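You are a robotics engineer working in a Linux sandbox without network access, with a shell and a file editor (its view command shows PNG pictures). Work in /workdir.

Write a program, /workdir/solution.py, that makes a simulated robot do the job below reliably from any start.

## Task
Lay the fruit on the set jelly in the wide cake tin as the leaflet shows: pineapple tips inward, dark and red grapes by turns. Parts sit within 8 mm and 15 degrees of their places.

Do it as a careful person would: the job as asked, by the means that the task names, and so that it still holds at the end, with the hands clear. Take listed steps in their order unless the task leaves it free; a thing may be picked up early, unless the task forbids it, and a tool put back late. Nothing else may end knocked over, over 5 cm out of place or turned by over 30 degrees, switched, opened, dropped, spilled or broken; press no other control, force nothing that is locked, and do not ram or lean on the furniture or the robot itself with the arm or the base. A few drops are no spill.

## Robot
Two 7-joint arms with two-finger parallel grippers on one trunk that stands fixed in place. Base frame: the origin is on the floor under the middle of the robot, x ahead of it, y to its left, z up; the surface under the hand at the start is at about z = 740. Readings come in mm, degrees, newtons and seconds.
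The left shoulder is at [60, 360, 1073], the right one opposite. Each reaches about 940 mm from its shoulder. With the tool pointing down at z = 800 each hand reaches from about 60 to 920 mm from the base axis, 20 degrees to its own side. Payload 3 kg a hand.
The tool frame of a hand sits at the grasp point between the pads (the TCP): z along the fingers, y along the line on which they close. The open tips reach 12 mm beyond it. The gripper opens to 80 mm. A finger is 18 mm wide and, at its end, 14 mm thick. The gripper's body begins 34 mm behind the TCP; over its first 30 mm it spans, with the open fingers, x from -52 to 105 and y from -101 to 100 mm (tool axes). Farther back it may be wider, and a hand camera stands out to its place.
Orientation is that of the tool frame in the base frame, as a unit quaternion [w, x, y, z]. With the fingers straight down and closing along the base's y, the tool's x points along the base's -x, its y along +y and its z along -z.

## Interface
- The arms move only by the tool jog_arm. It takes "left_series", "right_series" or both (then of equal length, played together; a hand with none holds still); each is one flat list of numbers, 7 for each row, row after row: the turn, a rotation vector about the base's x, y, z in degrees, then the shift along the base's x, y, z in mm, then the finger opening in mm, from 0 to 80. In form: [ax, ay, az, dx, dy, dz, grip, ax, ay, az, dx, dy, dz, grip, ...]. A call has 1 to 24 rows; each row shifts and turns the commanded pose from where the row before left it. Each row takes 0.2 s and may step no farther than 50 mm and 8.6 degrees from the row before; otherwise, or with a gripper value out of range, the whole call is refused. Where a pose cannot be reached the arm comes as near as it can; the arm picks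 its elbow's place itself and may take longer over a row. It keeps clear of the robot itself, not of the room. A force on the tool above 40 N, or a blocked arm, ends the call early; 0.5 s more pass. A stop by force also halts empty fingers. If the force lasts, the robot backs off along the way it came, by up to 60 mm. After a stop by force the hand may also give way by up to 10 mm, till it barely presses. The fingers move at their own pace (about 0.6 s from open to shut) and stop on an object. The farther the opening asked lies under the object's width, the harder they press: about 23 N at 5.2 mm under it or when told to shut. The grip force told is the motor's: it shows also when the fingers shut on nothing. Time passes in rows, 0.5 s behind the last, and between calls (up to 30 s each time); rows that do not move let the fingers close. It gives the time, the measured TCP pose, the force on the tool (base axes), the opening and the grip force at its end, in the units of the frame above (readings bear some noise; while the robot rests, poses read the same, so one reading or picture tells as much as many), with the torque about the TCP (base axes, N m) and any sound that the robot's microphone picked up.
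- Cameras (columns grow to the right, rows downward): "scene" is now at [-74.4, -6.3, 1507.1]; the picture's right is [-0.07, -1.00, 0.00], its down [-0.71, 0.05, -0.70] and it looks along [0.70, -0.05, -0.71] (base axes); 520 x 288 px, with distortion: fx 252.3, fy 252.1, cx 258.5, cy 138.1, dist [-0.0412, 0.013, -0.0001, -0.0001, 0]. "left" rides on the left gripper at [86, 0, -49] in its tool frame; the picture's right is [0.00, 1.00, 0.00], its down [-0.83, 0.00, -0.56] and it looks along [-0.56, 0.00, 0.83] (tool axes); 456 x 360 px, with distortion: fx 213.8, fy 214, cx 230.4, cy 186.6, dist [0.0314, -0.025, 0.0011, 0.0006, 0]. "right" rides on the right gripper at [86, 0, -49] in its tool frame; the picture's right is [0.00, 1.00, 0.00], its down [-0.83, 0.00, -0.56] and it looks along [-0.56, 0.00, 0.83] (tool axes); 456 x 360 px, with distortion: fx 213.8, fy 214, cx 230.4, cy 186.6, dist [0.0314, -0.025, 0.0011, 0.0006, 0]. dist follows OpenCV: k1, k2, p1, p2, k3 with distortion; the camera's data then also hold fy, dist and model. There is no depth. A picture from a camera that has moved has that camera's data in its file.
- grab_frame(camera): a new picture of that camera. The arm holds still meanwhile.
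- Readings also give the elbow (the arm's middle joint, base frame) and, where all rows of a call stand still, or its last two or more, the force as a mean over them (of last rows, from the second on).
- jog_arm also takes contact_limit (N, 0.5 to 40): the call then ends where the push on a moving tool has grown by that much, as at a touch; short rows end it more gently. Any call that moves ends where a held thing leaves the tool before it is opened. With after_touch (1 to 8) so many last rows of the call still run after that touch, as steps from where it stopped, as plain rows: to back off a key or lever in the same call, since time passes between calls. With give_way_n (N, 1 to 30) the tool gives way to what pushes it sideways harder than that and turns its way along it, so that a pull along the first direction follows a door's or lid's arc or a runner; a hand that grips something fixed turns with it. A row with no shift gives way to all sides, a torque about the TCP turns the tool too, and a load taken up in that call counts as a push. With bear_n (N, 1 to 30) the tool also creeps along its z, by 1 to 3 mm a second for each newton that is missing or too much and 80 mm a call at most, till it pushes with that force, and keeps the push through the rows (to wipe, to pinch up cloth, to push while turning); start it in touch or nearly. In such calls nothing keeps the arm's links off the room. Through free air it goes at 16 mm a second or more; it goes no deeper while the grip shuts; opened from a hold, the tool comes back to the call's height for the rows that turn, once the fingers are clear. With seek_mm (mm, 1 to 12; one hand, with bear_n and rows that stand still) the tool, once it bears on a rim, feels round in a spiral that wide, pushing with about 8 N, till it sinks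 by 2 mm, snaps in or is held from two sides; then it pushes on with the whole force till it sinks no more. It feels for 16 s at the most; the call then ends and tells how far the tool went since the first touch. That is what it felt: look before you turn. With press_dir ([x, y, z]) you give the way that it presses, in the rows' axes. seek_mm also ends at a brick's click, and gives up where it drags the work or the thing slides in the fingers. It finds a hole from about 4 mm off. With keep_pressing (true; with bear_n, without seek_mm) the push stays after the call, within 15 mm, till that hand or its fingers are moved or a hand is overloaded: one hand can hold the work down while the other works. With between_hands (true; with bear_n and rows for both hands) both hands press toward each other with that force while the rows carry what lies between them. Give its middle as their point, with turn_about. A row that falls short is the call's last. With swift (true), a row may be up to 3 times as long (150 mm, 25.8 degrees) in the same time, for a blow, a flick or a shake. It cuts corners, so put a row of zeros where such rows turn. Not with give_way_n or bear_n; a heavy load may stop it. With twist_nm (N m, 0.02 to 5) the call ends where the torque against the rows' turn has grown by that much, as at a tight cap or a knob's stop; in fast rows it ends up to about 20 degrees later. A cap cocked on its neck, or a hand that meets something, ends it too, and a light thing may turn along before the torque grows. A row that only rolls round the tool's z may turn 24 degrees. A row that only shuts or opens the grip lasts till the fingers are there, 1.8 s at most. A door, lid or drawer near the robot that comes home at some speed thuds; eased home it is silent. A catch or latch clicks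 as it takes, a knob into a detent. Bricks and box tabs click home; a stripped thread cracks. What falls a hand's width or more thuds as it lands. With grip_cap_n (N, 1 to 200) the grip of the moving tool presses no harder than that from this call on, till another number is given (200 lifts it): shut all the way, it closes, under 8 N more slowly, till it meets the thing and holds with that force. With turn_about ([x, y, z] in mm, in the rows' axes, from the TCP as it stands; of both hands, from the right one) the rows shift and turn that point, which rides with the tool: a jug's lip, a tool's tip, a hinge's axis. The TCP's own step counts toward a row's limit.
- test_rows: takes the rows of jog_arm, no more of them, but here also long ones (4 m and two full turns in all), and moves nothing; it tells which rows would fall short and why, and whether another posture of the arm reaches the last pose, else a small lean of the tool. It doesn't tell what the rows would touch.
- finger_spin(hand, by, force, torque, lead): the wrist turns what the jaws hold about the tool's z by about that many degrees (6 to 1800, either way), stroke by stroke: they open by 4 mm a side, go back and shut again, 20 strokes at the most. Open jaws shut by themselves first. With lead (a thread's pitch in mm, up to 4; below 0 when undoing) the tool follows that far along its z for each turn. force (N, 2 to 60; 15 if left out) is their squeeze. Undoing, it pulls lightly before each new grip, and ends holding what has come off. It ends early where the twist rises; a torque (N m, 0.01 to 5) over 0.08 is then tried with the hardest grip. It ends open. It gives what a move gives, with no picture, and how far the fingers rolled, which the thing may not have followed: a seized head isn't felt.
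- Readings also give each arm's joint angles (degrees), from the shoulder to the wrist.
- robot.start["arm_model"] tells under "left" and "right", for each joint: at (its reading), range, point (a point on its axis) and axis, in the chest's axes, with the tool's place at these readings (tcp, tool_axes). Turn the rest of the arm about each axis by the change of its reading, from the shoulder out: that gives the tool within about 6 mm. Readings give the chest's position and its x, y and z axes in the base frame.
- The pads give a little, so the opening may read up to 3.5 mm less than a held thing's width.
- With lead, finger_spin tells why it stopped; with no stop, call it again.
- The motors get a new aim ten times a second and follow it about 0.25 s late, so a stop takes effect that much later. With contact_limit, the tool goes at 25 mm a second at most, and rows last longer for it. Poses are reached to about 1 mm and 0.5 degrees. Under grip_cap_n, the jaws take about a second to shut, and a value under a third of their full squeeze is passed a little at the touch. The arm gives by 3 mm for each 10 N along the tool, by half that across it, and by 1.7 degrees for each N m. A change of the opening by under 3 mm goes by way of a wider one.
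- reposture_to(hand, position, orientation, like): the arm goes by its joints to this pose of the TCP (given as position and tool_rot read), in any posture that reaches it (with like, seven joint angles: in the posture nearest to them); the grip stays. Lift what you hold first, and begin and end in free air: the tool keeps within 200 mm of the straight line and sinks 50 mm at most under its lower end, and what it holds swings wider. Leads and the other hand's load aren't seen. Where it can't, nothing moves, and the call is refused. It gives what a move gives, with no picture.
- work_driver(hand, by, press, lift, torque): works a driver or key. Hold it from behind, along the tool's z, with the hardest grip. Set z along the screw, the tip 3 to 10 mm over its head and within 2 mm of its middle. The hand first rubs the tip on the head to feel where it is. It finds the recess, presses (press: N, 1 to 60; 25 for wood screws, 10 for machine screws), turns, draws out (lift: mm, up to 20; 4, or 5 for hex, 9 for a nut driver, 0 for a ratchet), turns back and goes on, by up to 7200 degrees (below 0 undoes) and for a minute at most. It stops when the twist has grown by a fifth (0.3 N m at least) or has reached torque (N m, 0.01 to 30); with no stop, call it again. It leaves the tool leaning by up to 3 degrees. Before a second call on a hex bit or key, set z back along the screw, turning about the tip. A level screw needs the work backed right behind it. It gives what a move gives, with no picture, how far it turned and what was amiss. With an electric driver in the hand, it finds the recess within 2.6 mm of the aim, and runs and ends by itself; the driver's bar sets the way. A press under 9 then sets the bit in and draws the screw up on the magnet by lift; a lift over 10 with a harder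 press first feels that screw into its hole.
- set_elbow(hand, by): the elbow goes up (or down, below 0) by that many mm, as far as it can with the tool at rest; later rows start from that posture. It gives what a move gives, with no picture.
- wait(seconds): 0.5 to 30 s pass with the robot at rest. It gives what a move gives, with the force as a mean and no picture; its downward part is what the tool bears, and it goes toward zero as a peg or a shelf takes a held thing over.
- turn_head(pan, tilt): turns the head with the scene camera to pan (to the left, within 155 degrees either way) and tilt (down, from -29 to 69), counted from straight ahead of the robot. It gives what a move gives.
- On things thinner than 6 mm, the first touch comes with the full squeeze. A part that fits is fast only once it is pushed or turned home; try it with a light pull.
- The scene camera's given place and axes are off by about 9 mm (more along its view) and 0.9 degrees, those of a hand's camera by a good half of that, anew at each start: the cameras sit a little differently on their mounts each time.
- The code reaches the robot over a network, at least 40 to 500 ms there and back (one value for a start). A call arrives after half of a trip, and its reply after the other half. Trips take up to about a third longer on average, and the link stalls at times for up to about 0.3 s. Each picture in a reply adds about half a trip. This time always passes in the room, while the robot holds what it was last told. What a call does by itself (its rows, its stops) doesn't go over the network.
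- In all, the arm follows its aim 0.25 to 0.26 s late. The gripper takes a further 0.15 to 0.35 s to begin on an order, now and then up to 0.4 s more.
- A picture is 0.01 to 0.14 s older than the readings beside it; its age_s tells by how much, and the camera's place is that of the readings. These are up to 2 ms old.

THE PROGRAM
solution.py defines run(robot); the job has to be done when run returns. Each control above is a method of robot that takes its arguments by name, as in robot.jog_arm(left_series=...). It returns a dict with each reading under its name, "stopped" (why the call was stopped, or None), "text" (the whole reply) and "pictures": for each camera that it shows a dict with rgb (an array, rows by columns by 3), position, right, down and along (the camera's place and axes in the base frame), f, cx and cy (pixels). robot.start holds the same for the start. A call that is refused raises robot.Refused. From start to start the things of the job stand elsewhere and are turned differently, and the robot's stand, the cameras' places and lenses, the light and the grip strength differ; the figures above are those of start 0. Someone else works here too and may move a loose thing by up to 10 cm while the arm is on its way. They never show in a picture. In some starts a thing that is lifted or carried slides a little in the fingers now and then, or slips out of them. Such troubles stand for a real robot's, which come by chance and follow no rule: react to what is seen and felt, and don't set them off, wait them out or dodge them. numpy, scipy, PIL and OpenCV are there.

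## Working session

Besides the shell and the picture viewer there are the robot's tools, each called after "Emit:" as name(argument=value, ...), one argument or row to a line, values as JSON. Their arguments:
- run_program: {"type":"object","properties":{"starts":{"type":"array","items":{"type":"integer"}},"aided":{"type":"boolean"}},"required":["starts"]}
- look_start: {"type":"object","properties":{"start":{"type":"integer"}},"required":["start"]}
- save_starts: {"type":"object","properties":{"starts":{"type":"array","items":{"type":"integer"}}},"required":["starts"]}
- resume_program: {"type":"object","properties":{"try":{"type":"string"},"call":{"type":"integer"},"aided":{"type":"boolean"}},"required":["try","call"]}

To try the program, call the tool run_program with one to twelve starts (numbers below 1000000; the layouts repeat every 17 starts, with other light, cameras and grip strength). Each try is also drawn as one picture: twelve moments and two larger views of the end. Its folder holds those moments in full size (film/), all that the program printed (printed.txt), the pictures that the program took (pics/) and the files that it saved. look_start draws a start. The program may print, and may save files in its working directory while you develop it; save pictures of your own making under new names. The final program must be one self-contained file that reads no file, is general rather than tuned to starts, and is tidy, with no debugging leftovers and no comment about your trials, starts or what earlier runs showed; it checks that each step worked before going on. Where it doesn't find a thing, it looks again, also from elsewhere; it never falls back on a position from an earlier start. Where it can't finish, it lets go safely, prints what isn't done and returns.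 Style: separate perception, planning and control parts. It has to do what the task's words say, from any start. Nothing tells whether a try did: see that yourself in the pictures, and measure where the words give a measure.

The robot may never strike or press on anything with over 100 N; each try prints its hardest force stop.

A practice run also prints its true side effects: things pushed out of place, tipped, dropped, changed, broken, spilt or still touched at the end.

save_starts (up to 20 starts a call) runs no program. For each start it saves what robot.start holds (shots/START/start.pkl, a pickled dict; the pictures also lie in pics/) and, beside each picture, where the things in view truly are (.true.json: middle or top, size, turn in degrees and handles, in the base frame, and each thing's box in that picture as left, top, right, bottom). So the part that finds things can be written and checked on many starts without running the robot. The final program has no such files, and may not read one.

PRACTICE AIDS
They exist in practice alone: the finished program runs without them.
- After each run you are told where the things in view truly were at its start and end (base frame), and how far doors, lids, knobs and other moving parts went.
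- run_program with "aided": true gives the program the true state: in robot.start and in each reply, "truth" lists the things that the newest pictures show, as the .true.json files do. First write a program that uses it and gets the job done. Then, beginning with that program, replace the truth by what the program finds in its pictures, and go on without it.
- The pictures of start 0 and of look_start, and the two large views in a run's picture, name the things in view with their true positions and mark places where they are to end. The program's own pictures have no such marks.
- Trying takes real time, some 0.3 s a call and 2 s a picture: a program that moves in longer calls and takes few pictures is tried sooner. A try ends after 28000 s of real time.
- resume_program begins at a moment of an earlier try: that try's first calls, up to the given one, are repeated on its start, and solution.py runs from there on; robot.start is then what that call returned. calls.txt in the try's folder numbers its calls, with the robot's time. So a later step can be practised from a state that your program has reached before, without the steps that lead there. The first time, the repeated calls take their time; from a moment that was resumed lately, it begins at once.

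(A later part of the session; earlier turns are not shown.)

Emit:
run_program(
  starts=[309,310,313,317,319,322],
  aided=true,
)

```text
start 309: the program ran to its end; ended at 1866 s after 992 calls; force stops 0; side effects: none; picture: runs/029_start309/film.png
truly, at the start (base frame, mm): wide cake tin middle [650.0, 310.0, 759.0], turned -92.0 degrees; pineapple wedge middle [656.0, 741.0, 747.0], turned -30.0 degrees; kiwi round middle [558.0, -1.0, 750.0], turned -57.0 degrees; pineapple wedge middle [547.0, 771.0, 747.0], turned 30.0 degrees; kiwi round middle [430.0, 18.0, 746.0], turned 102.0 degrees; pineapple wedge middle [365.0, 470.0, 747.0], turned -150.0 degrees; kiwi round middle [758.0, -51.0, 750.0], turned -111.0 degrees; pineapple wedge middle [478.0, 354.0, 747.0], turned -126.0 degrees; kiwi round middle [607.0, -115.0, 746.0], turned 1.0 degrees; pineapple wedge middle [619.0, 647.0, 751.0], turned 95.0 degrees; kiwi round middle [764.0, 79.0, 750.0], turned -1.0 degrees; pineapple wedge middle [620.0, 566.0, 751.0], turned -8.0 degrees; kiwi round middle [667.0, 112.0, 750.0], turned -139.0 degrees; dark grape half middle [868.0, 583.0, 748.0], turned 21.0 degrees; red grape half middle [484.0, 91.0, 748.0], turned -37.0 degrees; dark grape half middle [721.0, 736.0, 748.0], turned -68.0 degrees
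truly, at the end (base frame, mm): wide cake tin middle [607.0, 284.0, 759.0], turned -91.0 degrees; pineapple wedge middle [532.0, 284.0, 763.0], turned -179.0 degrees; kiwi round middle [608.0, 356.0, 762.0], turned -37.0 degrees; pineapple wedge middle [682.0, 283.0, 763.0], turned 1.0 degrees; kiwi round middle [670.0, 321.0, 762.0], turned 22.0 degrees; pineapple wedge middle [643.0, 220.0, 763.0], turned -60.0 degrees; kiwi round middle [670.0, 250.0, 762.0], turned 167.0 degrees; pineapple wedge middle [569.0, 349.0, 763.0], turned 120.0 degrees; kiwi round middle [545.0, 248.0, 762.0], turned 11.0 degrees; pineapple wedge middle [645.0, 349.0, 763.0], turned 59.0 degrees; kiwi round middle [609.0, 212.0, 762.0], turned -3.0 degrees; pineapple wedge middle [569.0, 220.0, 763.0], turned -120.0 degrees; kiwi round middle [544.0, 319.0, 762.0], turned -158.0 degrees; dark grape half middle [609.0, 212.0, 776.0], turned -139.0 degrees; red grape half middle [670.0, 250.0, 776.0], turned -78.0 degrees; dark grape half middle [544.0, 320.0, 776.0], turned -88.0 degrees
Looking again: the tin has been moved.
Looking again: it is not sure how the strawberry lies.
Looking again: the pineapple wedge does not show as expected.
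Looking again: the pineapple wedge does not show as expected.
Looking again: the pineapple wedge does not show as expected.
Looking again: the kiwi round has slipped out.
Looking again: FAULT dark grape half.
Looking again: it is not sure how the dark grape half lies.
Looking again: the pineapple wedge did not come down on its place.
Looking again: it is not sure how the pineapple wedge lies.
Looking again: the fingers met something on their way down.
Looking again: the fingers met something on their way down.
Looking again: the fingers did not get the kiwi round.
Looking again: the fingers met something on their way down.
Looking again: it is not sure how the pineapple wedge lies.
Looking again: FAULT red grape half.
Looking again: it is not sure how the red grape half lies.
Looking again: FAULT red grape half.
The fruit lies in the tin as the leaflet shows.
calls 990 time 1866 cpu 462

start 310: the program ran to its end; ended at 2920 s after 1378 calls; force stops 2, the hardest at 40 N; side effects: none; picture: runs/029_start310/film.png
truly, at the start (base frame, mm): wide cake tin middle [640.0, 160.0, 759.0], turned -94.0 degrees; pineapple wedge middle [473.0, 140.0, 747.0], turned -79.0 degrees; kiwi round middle [461.0, -33.0, 746.0], turned -51.0 degrees; pineapple wedge middle [540.0, 353.0, 751.0], turned 80.0 degrees; kiwi round middle [743.0, -30.0, 750.0], turned -122.0 degrees; pineapple wedge middle [555.0, 430.0, 751.0], turned -86.0 degrees; kiwi round middle [785.0, -290.0, 746.0], turned -63.0 degrees; pineapple wedge middle [445.0, 487.0, 747.0], turned 15.0 degrees; kiwi round middle [492.0, -184.0, 746.0], turned 163.0 degrees; pineapple wedge middle [693.0, 492.0, 751.0], turned 175.0 degrees; kiwi round middle [572.0, -78.0, 750.0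], turned 24.0 degrees; pineapple wedge middle [595.0, 352.0, 751.0], turned -47.0 degrees; kiwi round middle [676.0, -277.0, 746.0], turned 67.0 degrees; dark grape half middle [427.0, 340.0, 748.0], turned -105.0 degrees; red grape half middle [604.0, -17.0, 752.0], turned 71.0 degrees; dark grape half middle [735.0, 390.0, 752.0], turned -3.0 degrees
truly, at the end (base frame, mm): wide cake tin middle [639.0, 162.0, 759.0], turned -94.0 degrees; pineapple wedge middle [601.0, 98.0, 763.0], turned -120.0 degrees; kiwi round middle [636.0, 91.0, 762.0], turned -111.0 degrees; pineapple wedge middle [677.0, 223.0, 763.0], turned 60.0 degrees; kiwi round middle [704.0, 197.0, 762.0], turned -122.0 degrees; pineapple wedge middle [565.0, 161.0, 763.0], turned -180.0 degrees; pineapple wedge middle [716.0, 162.0, 763.0], turned 1.0 degrees; kiwi round middle [700.0, 126.0, 762.0], turned -167.0 degrees; pineapple wedge middle [443.0, 218.0, 747.0], turned 6.0 degrees; kiwi round middle [636.0, 401.0, 750.0], turned 49.0 degrees; pineapple wedge middle [677.0, 97.0, 763.0], turned -60.0 degrees; kiwi round middle [575.0, 127.0, 762.0], turned 127.0 degrees; red grape half middle [604.0, -17.0, 752.0], turned 71.0 degrees; dark grape half middle [637.0, 90.0, 776.0], turned -43.0 degrees; red grape half middle [786.0, -188.0, 752.0], turned -62.0 degrees; dark grape half middle [703.0, 198.0, 776.0], turned 58.0 degrees
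Looking again: the pineapple wedge does not show as expected.
Looking again: the fingers did not get the pineapple wedge.
Looking again: the pineapple wedge does not show as expected.
Looking again: FAULT dark grape half.
Looking again: FAULT red grape half.
Looking again: the fingers met something on their way down.
Looking again: the fingers met something on their way down.
Looking again: the fingers met something on their way down.
Looking again: the fingers met something on their way down.
Looking again: it is not sure how the pineapple wedge lies.
Looking again: the fingers met something on their way down.
Looking again: the fingers met something on their way down.
Looking again: the fingers met something on their way down.
Looking again: the fingers met something on their way down.
Looking again: the fingers met something on their way down.
Looking again: the fingers met something on their way down.
Looking again: the fingers met something on their way down.
Looking again: the fingers met something on their way down.
Looking again: the fingers did not get the red grape half.
Looking again: the fingers met something on their way down.
Looking again: the fingers met something on their way down.
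Looking again: the fingers met something on their way down.
Looking again: the fingers did not get the red grape half.
Looking again: the fingers met something on their way down.
Looking again: the fingers met something on their way down.
Looking again: the fingers met something on their way down.
Looking again: the fingers met something on their way down.
Looking again: the fingers met something on their way down.
Looking again: the fingers met something on their way down.
Looking again: the fingers met something on their way down.
Looking again: the fingers met something on their way down.
Looking again: the fingers met something on their way down.
Looking again: the fingers met something on their way down.
Looking again: the fingers met something on their way down.
Looking again: the fingers met something on their way down.
Looking again: the fingers met something on their way down.
Not finished: too many tries were needed. Still to lay: 1 x pineapple wedge, 2 x kiwi round, 1 x dark grape half, 3 x red grape half.
calls 1376 time 2920 cpu 975

start 313: the program ran to its end; ended at 1096 s after 588 calls; force stops 0; side effects: none; picture: runs/029_start313/film.png
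truly, at the start (base frame, mm): wide cake tin middle [641.0, 58.0, 759.0], turned -92.0 degrees; pineapple wedge middle [670.0, 479.0, 747.0], turned 156.0 degrees; kiwi round middle [575.0, -215.0, 750.0], turned -90.0 degrees; pineapple wedge middle [493.0, 497.0, 747.0], turned -29.0 degrees; kiwi round middle [553.0, -138.0, 750.0], turned 103.0 degrees; pineapple wedge middle [575.0, 515.0, 747.0], turned 62.0 degrees; kiwi round middle [676.0, -233.0, 750.0], turned 109.0 degrees; pineapple wedge middle [551.0, 397.0, 751.0], turned -113.0 degrees; kiwi round middle [408.0, -342.0, 746.0], turned 47.0 degrees; pineapple wedge middle [498.0, 327.0, 747.0], turned -101.0 degrees; kiwi round middle [776.0, -146.0, 750.0], turned 174.0 degrees; pineapple wedge middle [737.0, 296.0, 751.0], turned 87.0 degrees; kiwi round middle [679.0, -139.0, 750.0], turned 150.0 degrees; red grape half middle [484.0, -8.0, 748.0], turned -150.0 degrees; dark grape half middle [613.0, 283.0, 752.0], turned -64.0 degrees; red grape half middle [422.0, -178.0, 748.0], turned -63.0 degrees
truly, at the end (base frame, mm): wide cake tin middle [641.0, 58.0, 759.0], turned -92.0 degrees; pineapple wedge middle [566.0, 57.0, 763.0], turned 180.0 degrees; kiwi round middle [640.0, -16.0, 762.0], turned -19.0 degrees; pineapple wedge middle [716.0, 58.0, 763.0], turned 0.0 degrees; kiwi round middle [577.0, 22.0, 762.0], turned 163.0 degrees; pineapple wedge middle [679.0, 124.0, 763.0], turned 61.0 degrees; kiwi round middle [704.0, 21.0, 762.0], turned 109.0 degrees; pineapple wedge middle [604.0, 122.0, 763.0], turned 119.0 degrees; kiwi round middle [641.0, 131.0, 762.0], turned 78.0 degrees; pineapple wedge middle [603.0, -8.0, 763.0], turned -120.0 degrees; kiwi round middle [702.0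, 94.0, 762.0], turned -106.0 degrees; pineapple wedge middle [678.0, -10.0, 763.0], turned -60.0 degrees; kiwi round middle [578.0, 94.0, 762.0], turned 140.0 degrees; dark grape half middle [577.0, 93.0, 776.0], turned 145.0 degrees; red grape half middle [640.0, 129.0, 776.0], turned 110.0 degrees; dark grape half middle [641.0, -15.0, 776.0], turned -54.0 degrees
Looking again: the pineapple wedge does not show as expected.
Looking again: the pineapple wedge does not show as expected.
Looking again: FAULT dark grape half.
Looking again: it is not sure how the dark grape half lies.
Looking again: FAULT red grape half.
Looking again: FAULT red grape half.
Looking again: it is not sure how the red grape half lies.
The fruit lies in the tin as the leaflet shows.
calls 586 time 1096 cpu 102

start 317: the program ran to its end; ended at 1198 s after 641 calls; force stops 0; side effects: none; picture: runs/029_start317/film.png
truly, at the start (base frame, mm): wide cake tin middle [650.0, 101.0, 759.0], turned 93.0 degrees; pineapple wedge middle [595.0, 290.0, 751.0], turned 44.0 degrees; kiwi round middle [802.0, -320.0, 746.0], turned 77.0 degrees; pineapple wedge middle [376.0, 344.0, 747.0], turned 128.0 degrees; kiwi round middle [461.0, -206.0, 746.0], turned 32.0 degrees; pineapple wedge middle [761.0, 276.0, 751.0], turned 16.0 degrees; kiwi round middle [480.0, -86.0, 746.0], turned -53.0 degrees; pineapple wedge middle [534.0, 506.0, 747.0], turned 33.0 degrees; kiwi round middle [613.0, -88.0, 750.0], turned 62.0 degrees; pineapple wedge middle [452.0, 381.0, 747.0], turned -59.0 degrees; kiwi round middle [712.0, -124.0, 750.0], turned -152.0 degrees; pineapple wedge middle [820.0, 514.0, 747.0], turned 47.0 degrees; kiwi round middle [769.0, -249.0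, 750.0], turned 5.0 degrees; dark grape half middle [726.0, 530.0, 748.0], turned -14.0 degrees; red grape half middle [438.0, -1.0, 748.0], turned -50.0 degrees; dark grape half middle [638.0, 379.0, 752.0], turned 87.0 degrees
truly, at the end (base frame, mm): wide cake tin middle [650.0, 101.0, 759.0], turned 93.0 degrees; pineapple wedge middle [575.0, 101.0, 763.0], turned -179.0 degrees; kiwi round middle [587.0, 66.0, 762.0], turned 137.0 degrees; pineapple wedge middle [613.0, 166.0, 763.0], turned 118.0 degrees; kiwi round middle [651.0, 175.0, 762.0], turned 22.0 degrees; pineapple wedge middle [614.0, 37.0, 763.0], turned -121.0 degrees; kiwi round middle [649.0, 28.0, 762.0], turned -61.0 degrees; pineapple wedge middle [725.0, 103.0, 763.0], turned -1.0 degrees; kiwi round middle [712.0, 62.0, 762.0], turned 72.0 degrees; pineapple wedge middle [688.0, 35.0, 763.0], turned -60.0 degrees; kiwi round middle [588.0, 137.0, 762.0], turned -93.0 degrees; pineapple wedge middle [688.0, 169.0, 763.0], turned 58.0 degrees; kiwi round middle [712.0, 139.0, 762.0], turned 172.0 degrees; dark grape half middle [713.0, 138.0, 776.0], turned -113.0 degrees; red grape half middle [714.0, 66.0, 776.0], turned -55.0 degrees; dark grape half middle [588.0, 139.0, 776.0], turned 147.0 degrees
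Looking again: the kiwi round does not show as expected.
Looking again: the kiwi round has slipped out.
Looking again: FAULT dark grape half.
Looking again: it is not sure how the dark grape half lies.
Looking again: FAULT red grape half.
Looking again: it is not sure how the red grape half lies.
Looking again: FAULT red grape half.
Looking again: it is not sure how the red grape half lies.
The fruit lies in the tin as the leaflet shows.
calls 639 time 1198 cpu 99

start 319: the program ran to its end; ended at 3012 s after 1454 calls; force stops 1, the hardest at 40 N; side effects: none; picture: runs/029_start319/film.png
truly, at the start (base frame, mm): wide cake tin middle [698.0, 196.0, 759.0], turned -85.0 degrees; pineapple wedge middle [800.0, 653.0, 747.0], turned -142.0 degrees; kiwi round middle [726.0, -6.0, 750.0], turned -79.0 degrees; pineapple wedge middle [623.0, 429.0, 751.0], turned -133.0 degrees; kiwi round middle [637.0, 25.0, 750.0], turned 81.0 degrees; pineapple wedge middle [732.0, 396.0, 751.0], turned 6.0 degrees; kiwi round middle [515.0, 188.0, 746.0], turned 117.0 degrees; pineapple wedge middle [547.0, 585.0, 747.0], turned 17.0 degrees; kiwi round middle [456.0, -151.0, 746.0], turned 130.0 degrees; pineapple wedge middle [745.0, 529.0, 751.0], turned -131.0 degrees; kiwi round middle [687.0, -248.0, 746.0], turned 71.0 degrees; pineapple wedge middle [809.0, 408.0, 751.0], turned -8.0 degrees; kiwi round middle [790.0, -66.0, 750.0], turned -11.0 degrees; dark grape half middle [712.0, 626.0, 748.0], turned 172.0 degrees; red grape half middle [624.0, -164.0, 752.0], turned -28.0 degrees; dark grape half middle [514.0, 361.0, 748.0], turned -23.0 degrees
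truly, at the end (base frame, mm): wide cake tin middle [699.0, 197.0, 759.0], turned -85.0 degrees; pineapple wedge middle [736.0, 131.0, 763.0], turned -59.0 degrees; kiwi round middle [762.0, 160.0, 762.0], turned 60.0 degrees; pineapple wedge middle [519.0, 137.0, 747.0], turned 92.0 degrees; kiwi round middle [761.0, 233.0, 762.0], turned -133.0 degrees; pineapple wedge middle [660.0, 261.0, 763.0], turned 121.0 degrees; kiwi round middle [696.0, 269.0, 762.0], turned 70.0 degrees; pineapple wedge middle [738.0, 260.0, 763.0], turned 60.0 degrees; kiwi round middle [701.0, 124.0, 762.0], turned 130.0 degrees; pineapple wedge middle [660.0, 132.0, 763.0], turned -120.0 degrees; kiwi round middle [635.0, 152.0, 762.0], turned 5.0 degrees; pineapple wedge middle [770.0, 198.0, 763.0], turned -1.0 degrees; kiwi round middle [638.0, 233.0, 762.0], turned 80.0 degrees; dark grape half middle [760.0, 233.0, 776.0], turned -53.0 degrees; dark grape half middle [698.0, 124.0, 776.0], turned -22.0 degrees; red grape half middle [763.0, 160.0, 776.0], turned 166.0 degrees
Looking again: the pineapple wedge has slipped out.
Looking again: the fingers did not get the pineapple wedge.
Looking again: the pineapple wedge does not show as expected.
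Looking again: the kiwi round has slipped out.
Looking again: the fingers did not get the kiwi round.
Looking again: FAULT dark grape half.
Looking again: the fingers did not get the dark grape half.
Looking again: the fingers did not get the dark grape half.
Looking again: the fingers did not get the dark grape half.
Looking again: the fingers did not get the dark grape half.
Looking again: the dark grape half has slipped out.
Looking again: the dark grape half has slipped out.
Looking again: the fingers did not get the dark grape half.
Looking again: the fingers did not get the dark grape half.
Looking again: it is not sure how the dark grape half lies.
Looking again: it is not sure how the dark grape half lies.
Looking again: FAULT red grape half.
Looking again: it is not sure how the red grape half lies.
Looking again: FAULT red grape half.
Looking again: the fingers met something on their way down.
Looking again: the fingers met something on their way down.
Looking again: the fingers met something on their way down.
Looking again: the fingers met something on their way down.
Looking again: the pineapple wedge has slipped out.
Looking again: the fingers did not get the red grape half.
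Looking again: the fingers did not get the red grape half.
Looking again: the fingers met something on their way down.
Looking again: the fingers met something on their way down.
Looking again: the fingers did not get the red grape half.
Looking again: the fingers met something on their way down.
Looking again: the fingers met something on their way down.
Looking again: the fingers met something on their way down.
Looking again: the fingers met something on their way down.
debug limit
calls 1452 time 3001 cpu 753

start 322: the program ran to its end; ended at 2982 s after 1379 calls; force stops 1, the hardest at 40 N; side effects: none; picture: runs/029_start322/film.png
truly, at the start (base frame, mm): wide cake tin middle [628.0, 147.0, 759.0], turned -90.0 degrees; pineapple wedge middle [372.0, 395.0, 747.0], turned -67.0 degrees; kiwi round middle [553.0, -112.0, 750.0], turned 92.0 degrees; pineapple wedge middle [626.0, 364.0, 751.0], turned -138.0 degrees; kiwi round middle [683.0, -166.0, 750.0], turned -23.0 degrees; pineapple wedge middle [854.0, 437.0, 747.0], turned 71.0 degrees; kiwi round middle [677.0, -61.0, 750.0], turned 102.0 degrees; pineapple wedge middle [483.0, 337.0, 747.0], turned 123.0 degrees; kiwi round middle [452.0, 26.0, 746.0], turned 86.0 degrees; pineapple wedge middle [594.0, 601.0, 747.0], turned -120.0 degrees; kiwi round middle [662.0, -312.0, 746.0], turned 25.0 degrees; pineapple wedge middle [475.0, 403.0, 747.0], turned 145.0 degrees; kiwi round middle [391.0, -113.0, 746.0], turned -50.0 degrees; dark grape half middle [736.0, 398.0, 752.0], turned 61.0 degrees; red grape half middle [456.0, -89.0, 748.0], turned 50.0 degrees; dark grape half middle [554.0, 479.0, 752.0], turned 37.0 degrees
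truly, at the end (base frame, mm): wide cake tin middle [630.0, 148.0, 759.0], turned -90.0 degrees; pineapple wedge middle [666.0, 82.0, 763.0], turned -60.0 degrees; kiwi round middle [633.0, 220.0, 762.0], turned 82.0 degrees; pineapple wedge middle [590.0, 82.0, 763.0], turned -119.0 degrees; kiwi round middle [448.0, 206.0, 746.0], turned -45.0 degrees; kiwi round middle [566.0, 184.0, 762.0], turned 73.0 degrees; pineapple wedge middle [667.0, 211.0, 763.0], turned 60.0 degrees; kiwi round middle [628.0, 75.0, 762.0], turned 86.0 degrees; kiwi round middle [567.0, 112.0, 762.0], turned -35.0 degrees; pineapple wedge middle [593.0, 213.0, 763.0], turned 122.0 degrees; kiwi round middle [630.0, -93.0, 750.0], turned -24.0 degrees; dark grape half middle [630.0, 75.0, 776.0], turned 61.0 degrees; red grape half middle [456.0, -89.0, 748.0], turned 50.0 degrees; dark grape half middle [566.0, 185.0, 776.0], turned 67.0 degrees; red grape half middle [738.0, -163.0, 752.0], turned 6.0 degrees; dark grape half middle [732.0, 135.0, 765.0], turned -104.0 degrees
Looking again: the pineapple wedge does not show as expected.
Looking again: FAULT dark grape half.
Looking again: the fingers did not get the dark grape half.
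Looking again: the fingers met something on their way down.
Looking again: the fingers did not get the dark grape half.
Looking again: the fingers met something on their way down.
Looking again: it is not sure how the pineapple wedge lies.
Looking again: the fingers met something on their way down.
Looking again: the fingers met something on their way down.
Looking again: the fingers did not get the dark grape half.
Looking again: the fingers met something on their way down.
Looking again: the fingers met something on their way down.
Looking again: the fingers did not get the dark grape half.
Looking again: the fingers met something on their way down.
Looking again: the fingers met something on their way down.
Looking again: the fingers met something on their way down.
Looking again: the fingers met something on their way down.
Looking again: the fingers met something on their way down.
Looking again: the fingers met something on their way down.
Looking again: the fingers met something on their way down.
Looking again: the fingers met something on their way down.
Looking again: the fingers met something on their way down.
Looking again: the fingers met something on their way down.
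Looking again: the fingers met something on their way down.
Looking again: the fingers met something on their way down.
Looking again: the fingers met something on their way down.
Looking again: the fingers met something on their way down.
Looking again: the fingers met something on their way down.
Looking again: the fingers met something on their way down.
Looking again: the fingers met something on their way down.
Looking again: the fingers met something on their way down.
Looking again: the fingers met something on their way down.
Looking again: the fingers met something on their way down.
Looking again: the fingers met something on their way down.
Looking again: the fingers met something on their way down.
Looking again: the fingers met something on their way down.
Looking again: the fingers met something on their way down.
Not finished: too many tries were needed. Still to lay: 1 x pineapple wedge, 2 x kiwi round, 1 x dark grape half, 3 x red grape half.
calls 1377 time 2982 cpu 898
```

```bash
cd /workdir; for r in 029_start322 029_start310; do echo == $r; grep -A4 "> take Grip(.* \(dark\|red\)" runs/$r/log.txt | grep "> take\|jog left [5-9]\|jog right [5-9]\|! take" | tail -60 | cut -c1-190; done | head -130
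```

```text
== 029_start322
[ 860  1845.9] > take Grip(left dark[731.0, 134.5, 765.7] yaw 92 tilt 98 s0.98 P[731.0, 134.4, 782.2] y-5 l15 b0 open 25.0 stop True)
[ 862  1859.7]    jog left 6 [731.4, 134.7, 784.8] w 24.8 F [-0.5, 0.0, 0.2] STOP stopped in row 5 (left hand): touch
[ 862  1859.7] ! take the fingers met something on their way down
[ 887  1906.3] > take Grip(left dark[731.5, 134.4, 765.5] yaw 153 tilt 101 s0.89 P[731.5, 134.4, 775.2] y-5 l15 b0 open 28.0 stop True)
[ 889  1920.1]    jog left 6 [731.8, 134.7, 787.6] w 29.0 F [-0.6, -0.2, -0.5] STOP stopped in row 3 (left hand): touch
[ 889  1920.1] ! take the fingers met something on their way down
[ 914  1971.8] > take Grip(left dark[731.4, 134.2, 765.5] yaw 95 tilt 101 s0.92 P[730.4, 135.9, 776.1] y-150 l-28 b0 open 26.0 stop True)
[ 915  1984.2]    jog left 6 [730.7, 135.0, 793.6] w 25.6 F [-0.1, -0.2, 0.0] STOP stopped in row 3 (left hand): touch
[ 915  1984.2] ! take the fingers met something on their way down
[ 940  2029.2] > take Grip(left dark[731.2, 134.4, 765.6] yaw -97 tilt 99 s0.93 P[730.8, 133.3, 778.6] y-200 l-14 b0 open 29.0 stop True)
[ 942  2043.0]    jog left 6 [731.2, 134.2, 792.5] w 29.0 F [0.5, 1.0, 0.4] STOP stopped in row 3 (left hand): touch
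[ 942  2043.0] ! take the fingers met something on their way down
[ 967  2087.8] > take Grip(left dark[731.2, 134.4, 765.7] yaw 90 tilt 97 s0.91 P[731.0, 135.5, 775.1] y-170 l-14 b0 open 29.0 stop True)
[ 969  2101.4]    jog left 6 [730.9, 135.3, 792.5] w 28.9 F [-0.5, 0.8, -0.4] STOP stopped in row 3 (left hand): touch
[ 969  2101.4] ! take the fingers met something on their way down
[ 994  2144.2] > take Grip(left dark[731.3, 134.8, 765.6] yaw -144 tilt 98 s0.92 P[731.0, 136.0, 782.1] y-165 l-14 b0 open 26.0 stop True)
[ 996  2158.0]    jog left 5 [732.0, 137.7, 792.5] w 25.9 F [0.4, 0.2, 0.0] STOP stopped in row 3 (left hand): touch
[ 996  2158.0] ! take the fingers met something on their way down
[1021  2202.0] > take Grip(left dark[731.4, 134.6, 765.7] yaw 172 tilt 98 s0.90 P[731.4, 134.7, 780.3] y-180 l0 b0 open 25.0 stop True)
[1023  2215.9]    jog left 6 [732.1, 134.3, 790.9] w 25.4 F [-0.2, -0.4, 0.0] STOP stopped in row 4 (left hand): touch
[1023  2215.9] ! take the fingers met something on their way down
[1048  2259.7] > take Grip(left dark[731.2, 134.5, 765.7] yaw -96 tilt 98 s0.97 P[730.2, 136.2, 783.1] y-150 l-28 b0 open 29.0 stop True)
[1050  2273.8]    jog left 5 [731.0, 135.4, 793.4] w 29.3 F [0.6, -0.3, -0.2] STOP stopped in row 3 (left hand): touch
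[1050  2273.8] ! take the fingers met something on their way down
[1075  2318.7] > take Grip(left dark[731.3, 134.6, 765.6] yaw 144 tilt 98 s0.93 P[730.4, 136.3, 778.6] y-150 l-14 b0 open 38.0 stop True)
[1077  2333.2]    jog left 6 [731.1, 135.3, 792.2] w 38.1 F [0.4, -0.8, 0.1] STOP stopped in row 3 (left hand): touch
[1077  2333.2] ! take the fingers met something on their way down
[1102  2377.3] > take Grip(left dark[731.4, 134.6, 765.7] yaw -120 tilt 99 s0.93 P[730.7, 133.2, 772.1] y-205 l-14 b0 open 29.0 stop True)
[1104  2391.4]    jog left 6 [730.6, 132.6, 792.4] w 28.8 F [0.3, 0.0, 1.9] STOP stopped in row 3 (left hand): touch
[1104  2391.4] ! take the fingers met something on their way down
[1129  2438.0] > take Grip(left dark[731.2, 134.7, 765.7] yaw 95 tilt 98 s0.93 P[731.0, 133.8, 780.3] y-195 l0 b0 open 25.0 stop True)
[1131  2453.2]    jog left 6 [729.1, 133.7, 790.7] w 24.7 F [-0.1, 0.1, 0.5] STOP stopped in row 4 (left hand): touch
[1131  2453.2] ! take the fingers met something on their way down
[1156  2497.7] > take Grip(left dark[731.5, 134.4, 765.7] yaw 94 tilt 97 s0.93 P[731.1, 135.8, 770.3] y-165 l0 b0 open 26.0 stop True)
[1158  2511.9]    jog left 6 [730.5, 134.6, 790.8] w 26.2 F [-0.3, 0.5, 1.2] STOP stopped in row 3 (left hand): touch
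[1158  2511.9] ! take the fingers met something on their way down
[1183  2553.8] > take Grip(left dark[731.1, 134.6, 765.7] yaw 158 tilt 98 s0.95 P[730.9, 135.6, 782.2] y-170 l15 b0 open 25.0 stop True)
[1185  2567.5]    jog left 5 [730.7, 135.5, 790.6] w 25.2 F [-0.1, -1.1, 0.0] STOP stopped in row 3 (left hand): touch
[1185  2567.5] ! take the fingers met something on their way down
[1210  2611.2] > take Grip(left dark[731.4, 134.5, 765.7] yaw 140 tilt 98 s0.93 P[731.4, 134.7, 770.3] y-180 l0 b0 open 25.0 stop True)
[1212  2625.3]    jog left 6 [730.8, 135.2, 790.7] w 24.7 F [0.0, -0.1, 1.1] STOP stopped in row 3 (left hand): touch
[1212  2625.3] ! take the fingers met something on their way down
[1237  2670.8] > take Grip(left dark[731.2, 134.5, 765.6] yaw 166 tilt 99 s0.97 P[731.2, 134.4, 783.1] y-185 l30 b0 open 32.0 stop True)
[1239  2686.1]    jog left 5 [731.6, 133.2, 789.1] w 32.0 F [0.1, 1.0, 1.1] STOP stopped in row 3 (left hand): touch
[1239  2686.1] ! take the fingers met something on their way down
[1264  2730.0] > take Grip(left dark[731.2, 134.7, 765.7] yaw -134 tilt 98 s0.96 P[730.2, 136.4, 772.1] y-150 l-14 b0 open 38.0 stop True)
[1266  2743.7]    jog left 6 [731.3, 136.0, 791.9] w 38.1 F [0.5, -0.2, 1.0] STOP stopped in row 3 (left hand): touch
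[1266  2743.7] ! take the fingers met something on their way down
[1291  2787.1] > take Grip(left dark[731.6, 134.6, 765.7] yaw 166 tilt 98 s0.94 P[731.3, 135.8, 776.8] y-165 l0 b0 open 38.0 stop True)
[1293  2801.9]    jog left 6 [730.5, 136.4, 790.8] w 37.9 F [0.1, 0.7, -1.2] STOP stopped in row 3 (left hand): the force on the tool passed its limit at 40 N (the readings are from after th
[1293  2801.9] ! take the fingers met something on their way down
[1318  2844.1] > take Grip(left dark[731.6, 134.6, 765.7] yaw -133 tilt 98 s0.92 P[731.4, 135.6, 772.2] y-170 l15 b0 open 37.0 stop True)
[1320  2858.0]    jog left 6 [731.8, 135.4, 791.9] w 37.7 F [0.1, 0.4, 0.7] STOP stopped in row 3 (left hand): touch
[1320  2858.0] ! take the fingers met something on their way down
[1345  2901.3] > take Grip(left dark[731.5, 134.6, 766.2] yaw -89 tilt 89 s0.90 P[730.3, 136.3, 770.3] y-145 l0 b0 open 26.0 stop True)
[1347  2915.8]    jog left 6 [732.0, 135.5, 790.6] w 26.8 F [1.1, -0.5, 0.0] STOP stopped in row 3 (left hand): touch
[1347  2915.8] ! take the fingers met something on their way down
[1372  2958.5] > take Grip(left dark[731.6, 134.7, 765.8] yaw -178 tilt 96 s0.87 P[730.5, 136.3, 780.3] y-145 l0 b0 open 38.0 stop True)
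[1374  2973.1]    jog left 6 [732.2, 136.0, 790.7] w 38.2 F [0.1, 0.2, 0.7] STOP stopped in row 3 (left hand): touch
[1374  2973.1] ! take the fingers met something on their way down
== 029_start310
[ 785  1578.0] ! take the fingers met something on their way down
[ 810  1629.0] > take Grip(left red[581.2, 250.1, 765.6] yaw 58 tilt 101 s0.94 P[581.8, 250.6, 776.2] y-50 l-28 b0 open 25.0 stop True)
[ 812  1644.3]    jog left 6 [581.7, 250.0, 791.7] w 25.5 F [0.5, -0.5, 0.4] STOP stopped in row 3 (left hand): touch
[ 812  1644.3] ! take the fingers met something on their way down
[ 838  1702.4] > take Grip(left red[581.1, 250.1, 765.7] yaw 57 tilt 100 s0.93 P[581.5, 250.5, 775.8] y130 l50 b0 open 25.0 stop True)
[ 839  1716.4]    jog left 6 [583.1, 250.8, 787.3] w 24.4 F [0.7, -0.3, 1.2] STOP stopped in row 3 (left hand): touch
[ 839  1716.4] ! take the fingers met something on their way down
[ 879  1793.9] > take Grip(left red[581.3, 250.3, 765.6] yaw 48 tilt 101 s0.95 P[582.1, 250.8, 782.8] y125 l50 b0 open 25.0 stop True)
[ 880  1799.9]    jog left 5 [583.0, 250.0, 784.9] w 25.5 F [-0.1, -0.6, -0.3] STOP stopped in row 4 (left hand): touch
[ 882  1804.1] ! take the fingers did not get the red grape half
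[ 908  1859.1] > take Grip(left red[581.5, 249.5, 765.6] yaw 40 tilt 102 s0.94 P[582.2, 250.0, 783.2] y-55 l-28 b0 open 25.0 stop True)
[ 909  1872.5]    jog left 5 [583.8, 250.4, 786.3] w 25.8 F [-0.8, -1.1, -0.3] STOP stopped in row 4 (left hand): touch
[ 909  1872.5] ! take the fingers met something on their way down
[ 934  1921.8] > take Grip(left red[581.7, 249.5, 765.8] yaw 55 tilt 98 s0.94 P[582.5, 250.0, 776.2] y-55 l-28 b0 open 25.0 stop True)
[ 936  1936.6]    jog left 6 [581.4, 251.0, 788.8] w 25.4 F [-0.1, 0.3, 0.7] STOP stopped in row 4 (left hand): touch
[ 936  1936.6] ! take the fingers met something on their way down
[ 961  1986.6] > take Grip(left red[581.5, 249.6, 765.6] yaw 39 tilt 102 s0.94 P[581.4, 249.4, 783.2] y-40 l-28 b0 open 32.0 stop True)
[ 962  1999.9]    jog left 6 [581.2, 249.5, 793.5] w 31.5 F [0.2, 0.5, 0.7] STOP stopped in row 4 (left hand): touch
[ 962  1999.9] ! take the fingers met something on their way down
[1003  2094.2] > take Grip(left red[581.5, 249.6, 765.5] yaw 62 tilt 105 s0.93 P[582.4, 250.2, 782.8] y125 l50 b0 open 25.0 stop True)
[1005  2101.0]    jog left 5 [583.2, 250.8, 785.3] w 24.4 F [0.7, -0.6, 1.2] STOP stopped in row 4 (left hand): touch
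[1034  2156.1] > take Grip(left red[581.8, 249.6, 765.6] yaw 60 tilt 102 s0.94 P[582.5, 250.1, 783.2] y-55 l-28 b0 open 25.0 stop True)
[1035  2169.0]    jog left 5 [582.1, 249.3, 785.8] w 24.8 F [0.0, 0.4, 0.8] STOP stopped in row 4 (left hand): touch
[1035  2169.0] ! take the fingers met something on their way down
[1060  2214.9] > take Grip(left red[582.1, 249.3, 765.8] yaw 54 tilt 98 s0.94 P[582.9, 249.9, 776.2] y-55 l-28 b0 open 25.0 stop True)
[1062  2229.0]    jog left 6 [582.5, 248.2, 783.3] w 24.4 F [0.2, -0.8, 0.8] STOP stopped in row 4 (left hand): touch
[1062  2229.0] ! take the fingers met something on their way down
[1087  2275.7] > take Grip(left red[581.9, 249.3, 765.6] yaw -158 tilt 102 s0.94 P[581.7, 249.1, 783.2] y-40 l-28 b0 open 32.0 stop True)
[1088  2288.9]    jog left 5 [579.2, 251.2, 793.6] w 32.1 F [-0.7, 0.2, 0.7] STOP stopped in row 3 (left hand): touch
[1088  2288.9] ! take the fingers met something on their way down
[1113  2336.7] > take Grip(left red[581.8, 249.4, 765.6] yaw 62 tilt 105 s0.94 P[581.3, 248.3, 783.2] y-25 l-28 b0 open 38.0 stop True)
[1114  2349.0]    jog left 5 [583.0, 249.4, 793.6] w 37.9 F [-0.5, 0.2, 0.0] STOP stopped in row 3 (left hand): touch
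[1114  2349.0] ! take the fingers met something on their way down
[1139  2394.6] > take Grip(left red[581.8, 249.3, 765.5] yaw 61 tilt 105 s0.92 P[581.7, 249.2, 776.2] y-40 l-28 b0 open 37.0 stop True)
[1140  2407.2]    jog left 6 [581.7, 248.9, 793.5] w 37.4 F [-0.1, -0.8, 0.2] STOP stopped in row 3 (left hand): touch
[1140  2407.2] ! take the fingers met something on their way down
[1165  2453.3] > take Grip(left red[581.8, 249.2, 765.5] yaw 60 tilt 104 s0.92 P[582.6, 249.8, 775.8] y125 l50 b0 open 25.0 stop True)
[1167  2466.9]    jog left 6 [582.5, 250.3, 785.4] w 24.4 F [-0.3, 0.4, 0.4] STOP stopped in row 4 (left hand): touch
[1167  2466.9] ! take the fingers met something on their way down
[1192  2510.4] > take Grip(left red[582.0, 249.2, 765.9] yaw 53 tilt 97 s0.95 P[581.8, 249.0, 778.7] y-40 l-14 b0 open 28.0 stop True)
[1193  2522.8]    jog left 6 [582.3, 248.3, 792.6] w 27.9 F [0.5, 0.2, 1.4] STOP stopped in row 3 (left hand): touch
[1193  2522.8] ! take the fingers met something on their way down
[1218  2570.8] > take Grip(left red[581.9, 249.4, 765.5] yaw 61 tilt 105 s0.92 P[581.4, 248.3, 776.2] y-25 l-28 b0 open 37.0 stop True)
[1220  2584.9]    jog left 6 [582.1, 248.9, 793.7] w 36.8 F [-0.2, 0.1, 1.2] STOP stopped in row 3 (left hand): the force on the tool passed its limit at 40 N (the readings are from after th
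[1220  2584.9] ! take the fingers met something on their way down
[1245  2629.5] > take Grip(left red[581.9, 249.3, 765.5] yaw 61 tilt 104 s0.93 P[582.8, 249.9, 782.2] y-55 l-14 b0 open 25.0 stop True)
[1248  2645.2]    jog left 5 [584.4, 250.9, 792.2] w 26.6 F [0.6, -0.3, 0.2] STOP stopped in row 3 (left hand): touch
[1248  2645.2] ! take the fingers met something on their way down
[1273  2692.1] > take Grip(left red[582.1, 249.4, 765.6] yaw 57 tilt 101 s0.93 P[582.1, 249.5, 773.4] y-45 l0 b0 open 37.0 stop True)
[1274  2704.6]    jog left 6 [582.8, 249.1, 790.7] w 37.3 F [0.0, -0.2, 1.4] STOP stopped in row 3 (left hand): touch
[1274  2704.6] ! take the fingers met something on their way down
[1299  2750.4] > take Grip(left red[582.0, 249.4, 765.6] yaw 50 tilt 102 s0.95 P[581.5, 247.9, 773.4] y-20 l0 b0 open 38.0 stop True)
[1301  2764.6]    jog left 6 [580.4, 248.3, 790.8] w 37.6 F [-0.8, 0.8, 1.1] STOP stopped in row 3 (left hand): touch
[1301  2764.6] ! take the fingers met something on their way down
[1326  2810.1] > take Grip(left red[581.9, 249.5, 765.6] yaw 59 tilt 103 s0.94 P[581.6, 249.1, 780.4] y-35 l0 b0 open 25.0 stop True)
[1328  2824.2]    jog left 6 [583.4, 248.7, 790.7] w 24.8 F [-0.6, -0.5, 1.4] STOP stopped in row 3 (left hand): touch
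[1328  2824.2] ! take the fingers met something on their way down
[1353  2870.6] > take Grip(left red[582.0, 249.3, 765.6] yaw 61 tilt 104 s0.94 P[581.6, 248.9, 772.2] y-35 l-14 b0 open 32.0 stop True)
[1355  2884.2]    jog left 6 [581.7, 249.8, 792.7] w 32.5 F [-0.8, 0.5, 0.5] STOP stopped in row 3 (left hand): the force on the tool passed its limit at 40 N (the readings are from after th
[1355  2884.2] ! take the fingers met something on their way down
```

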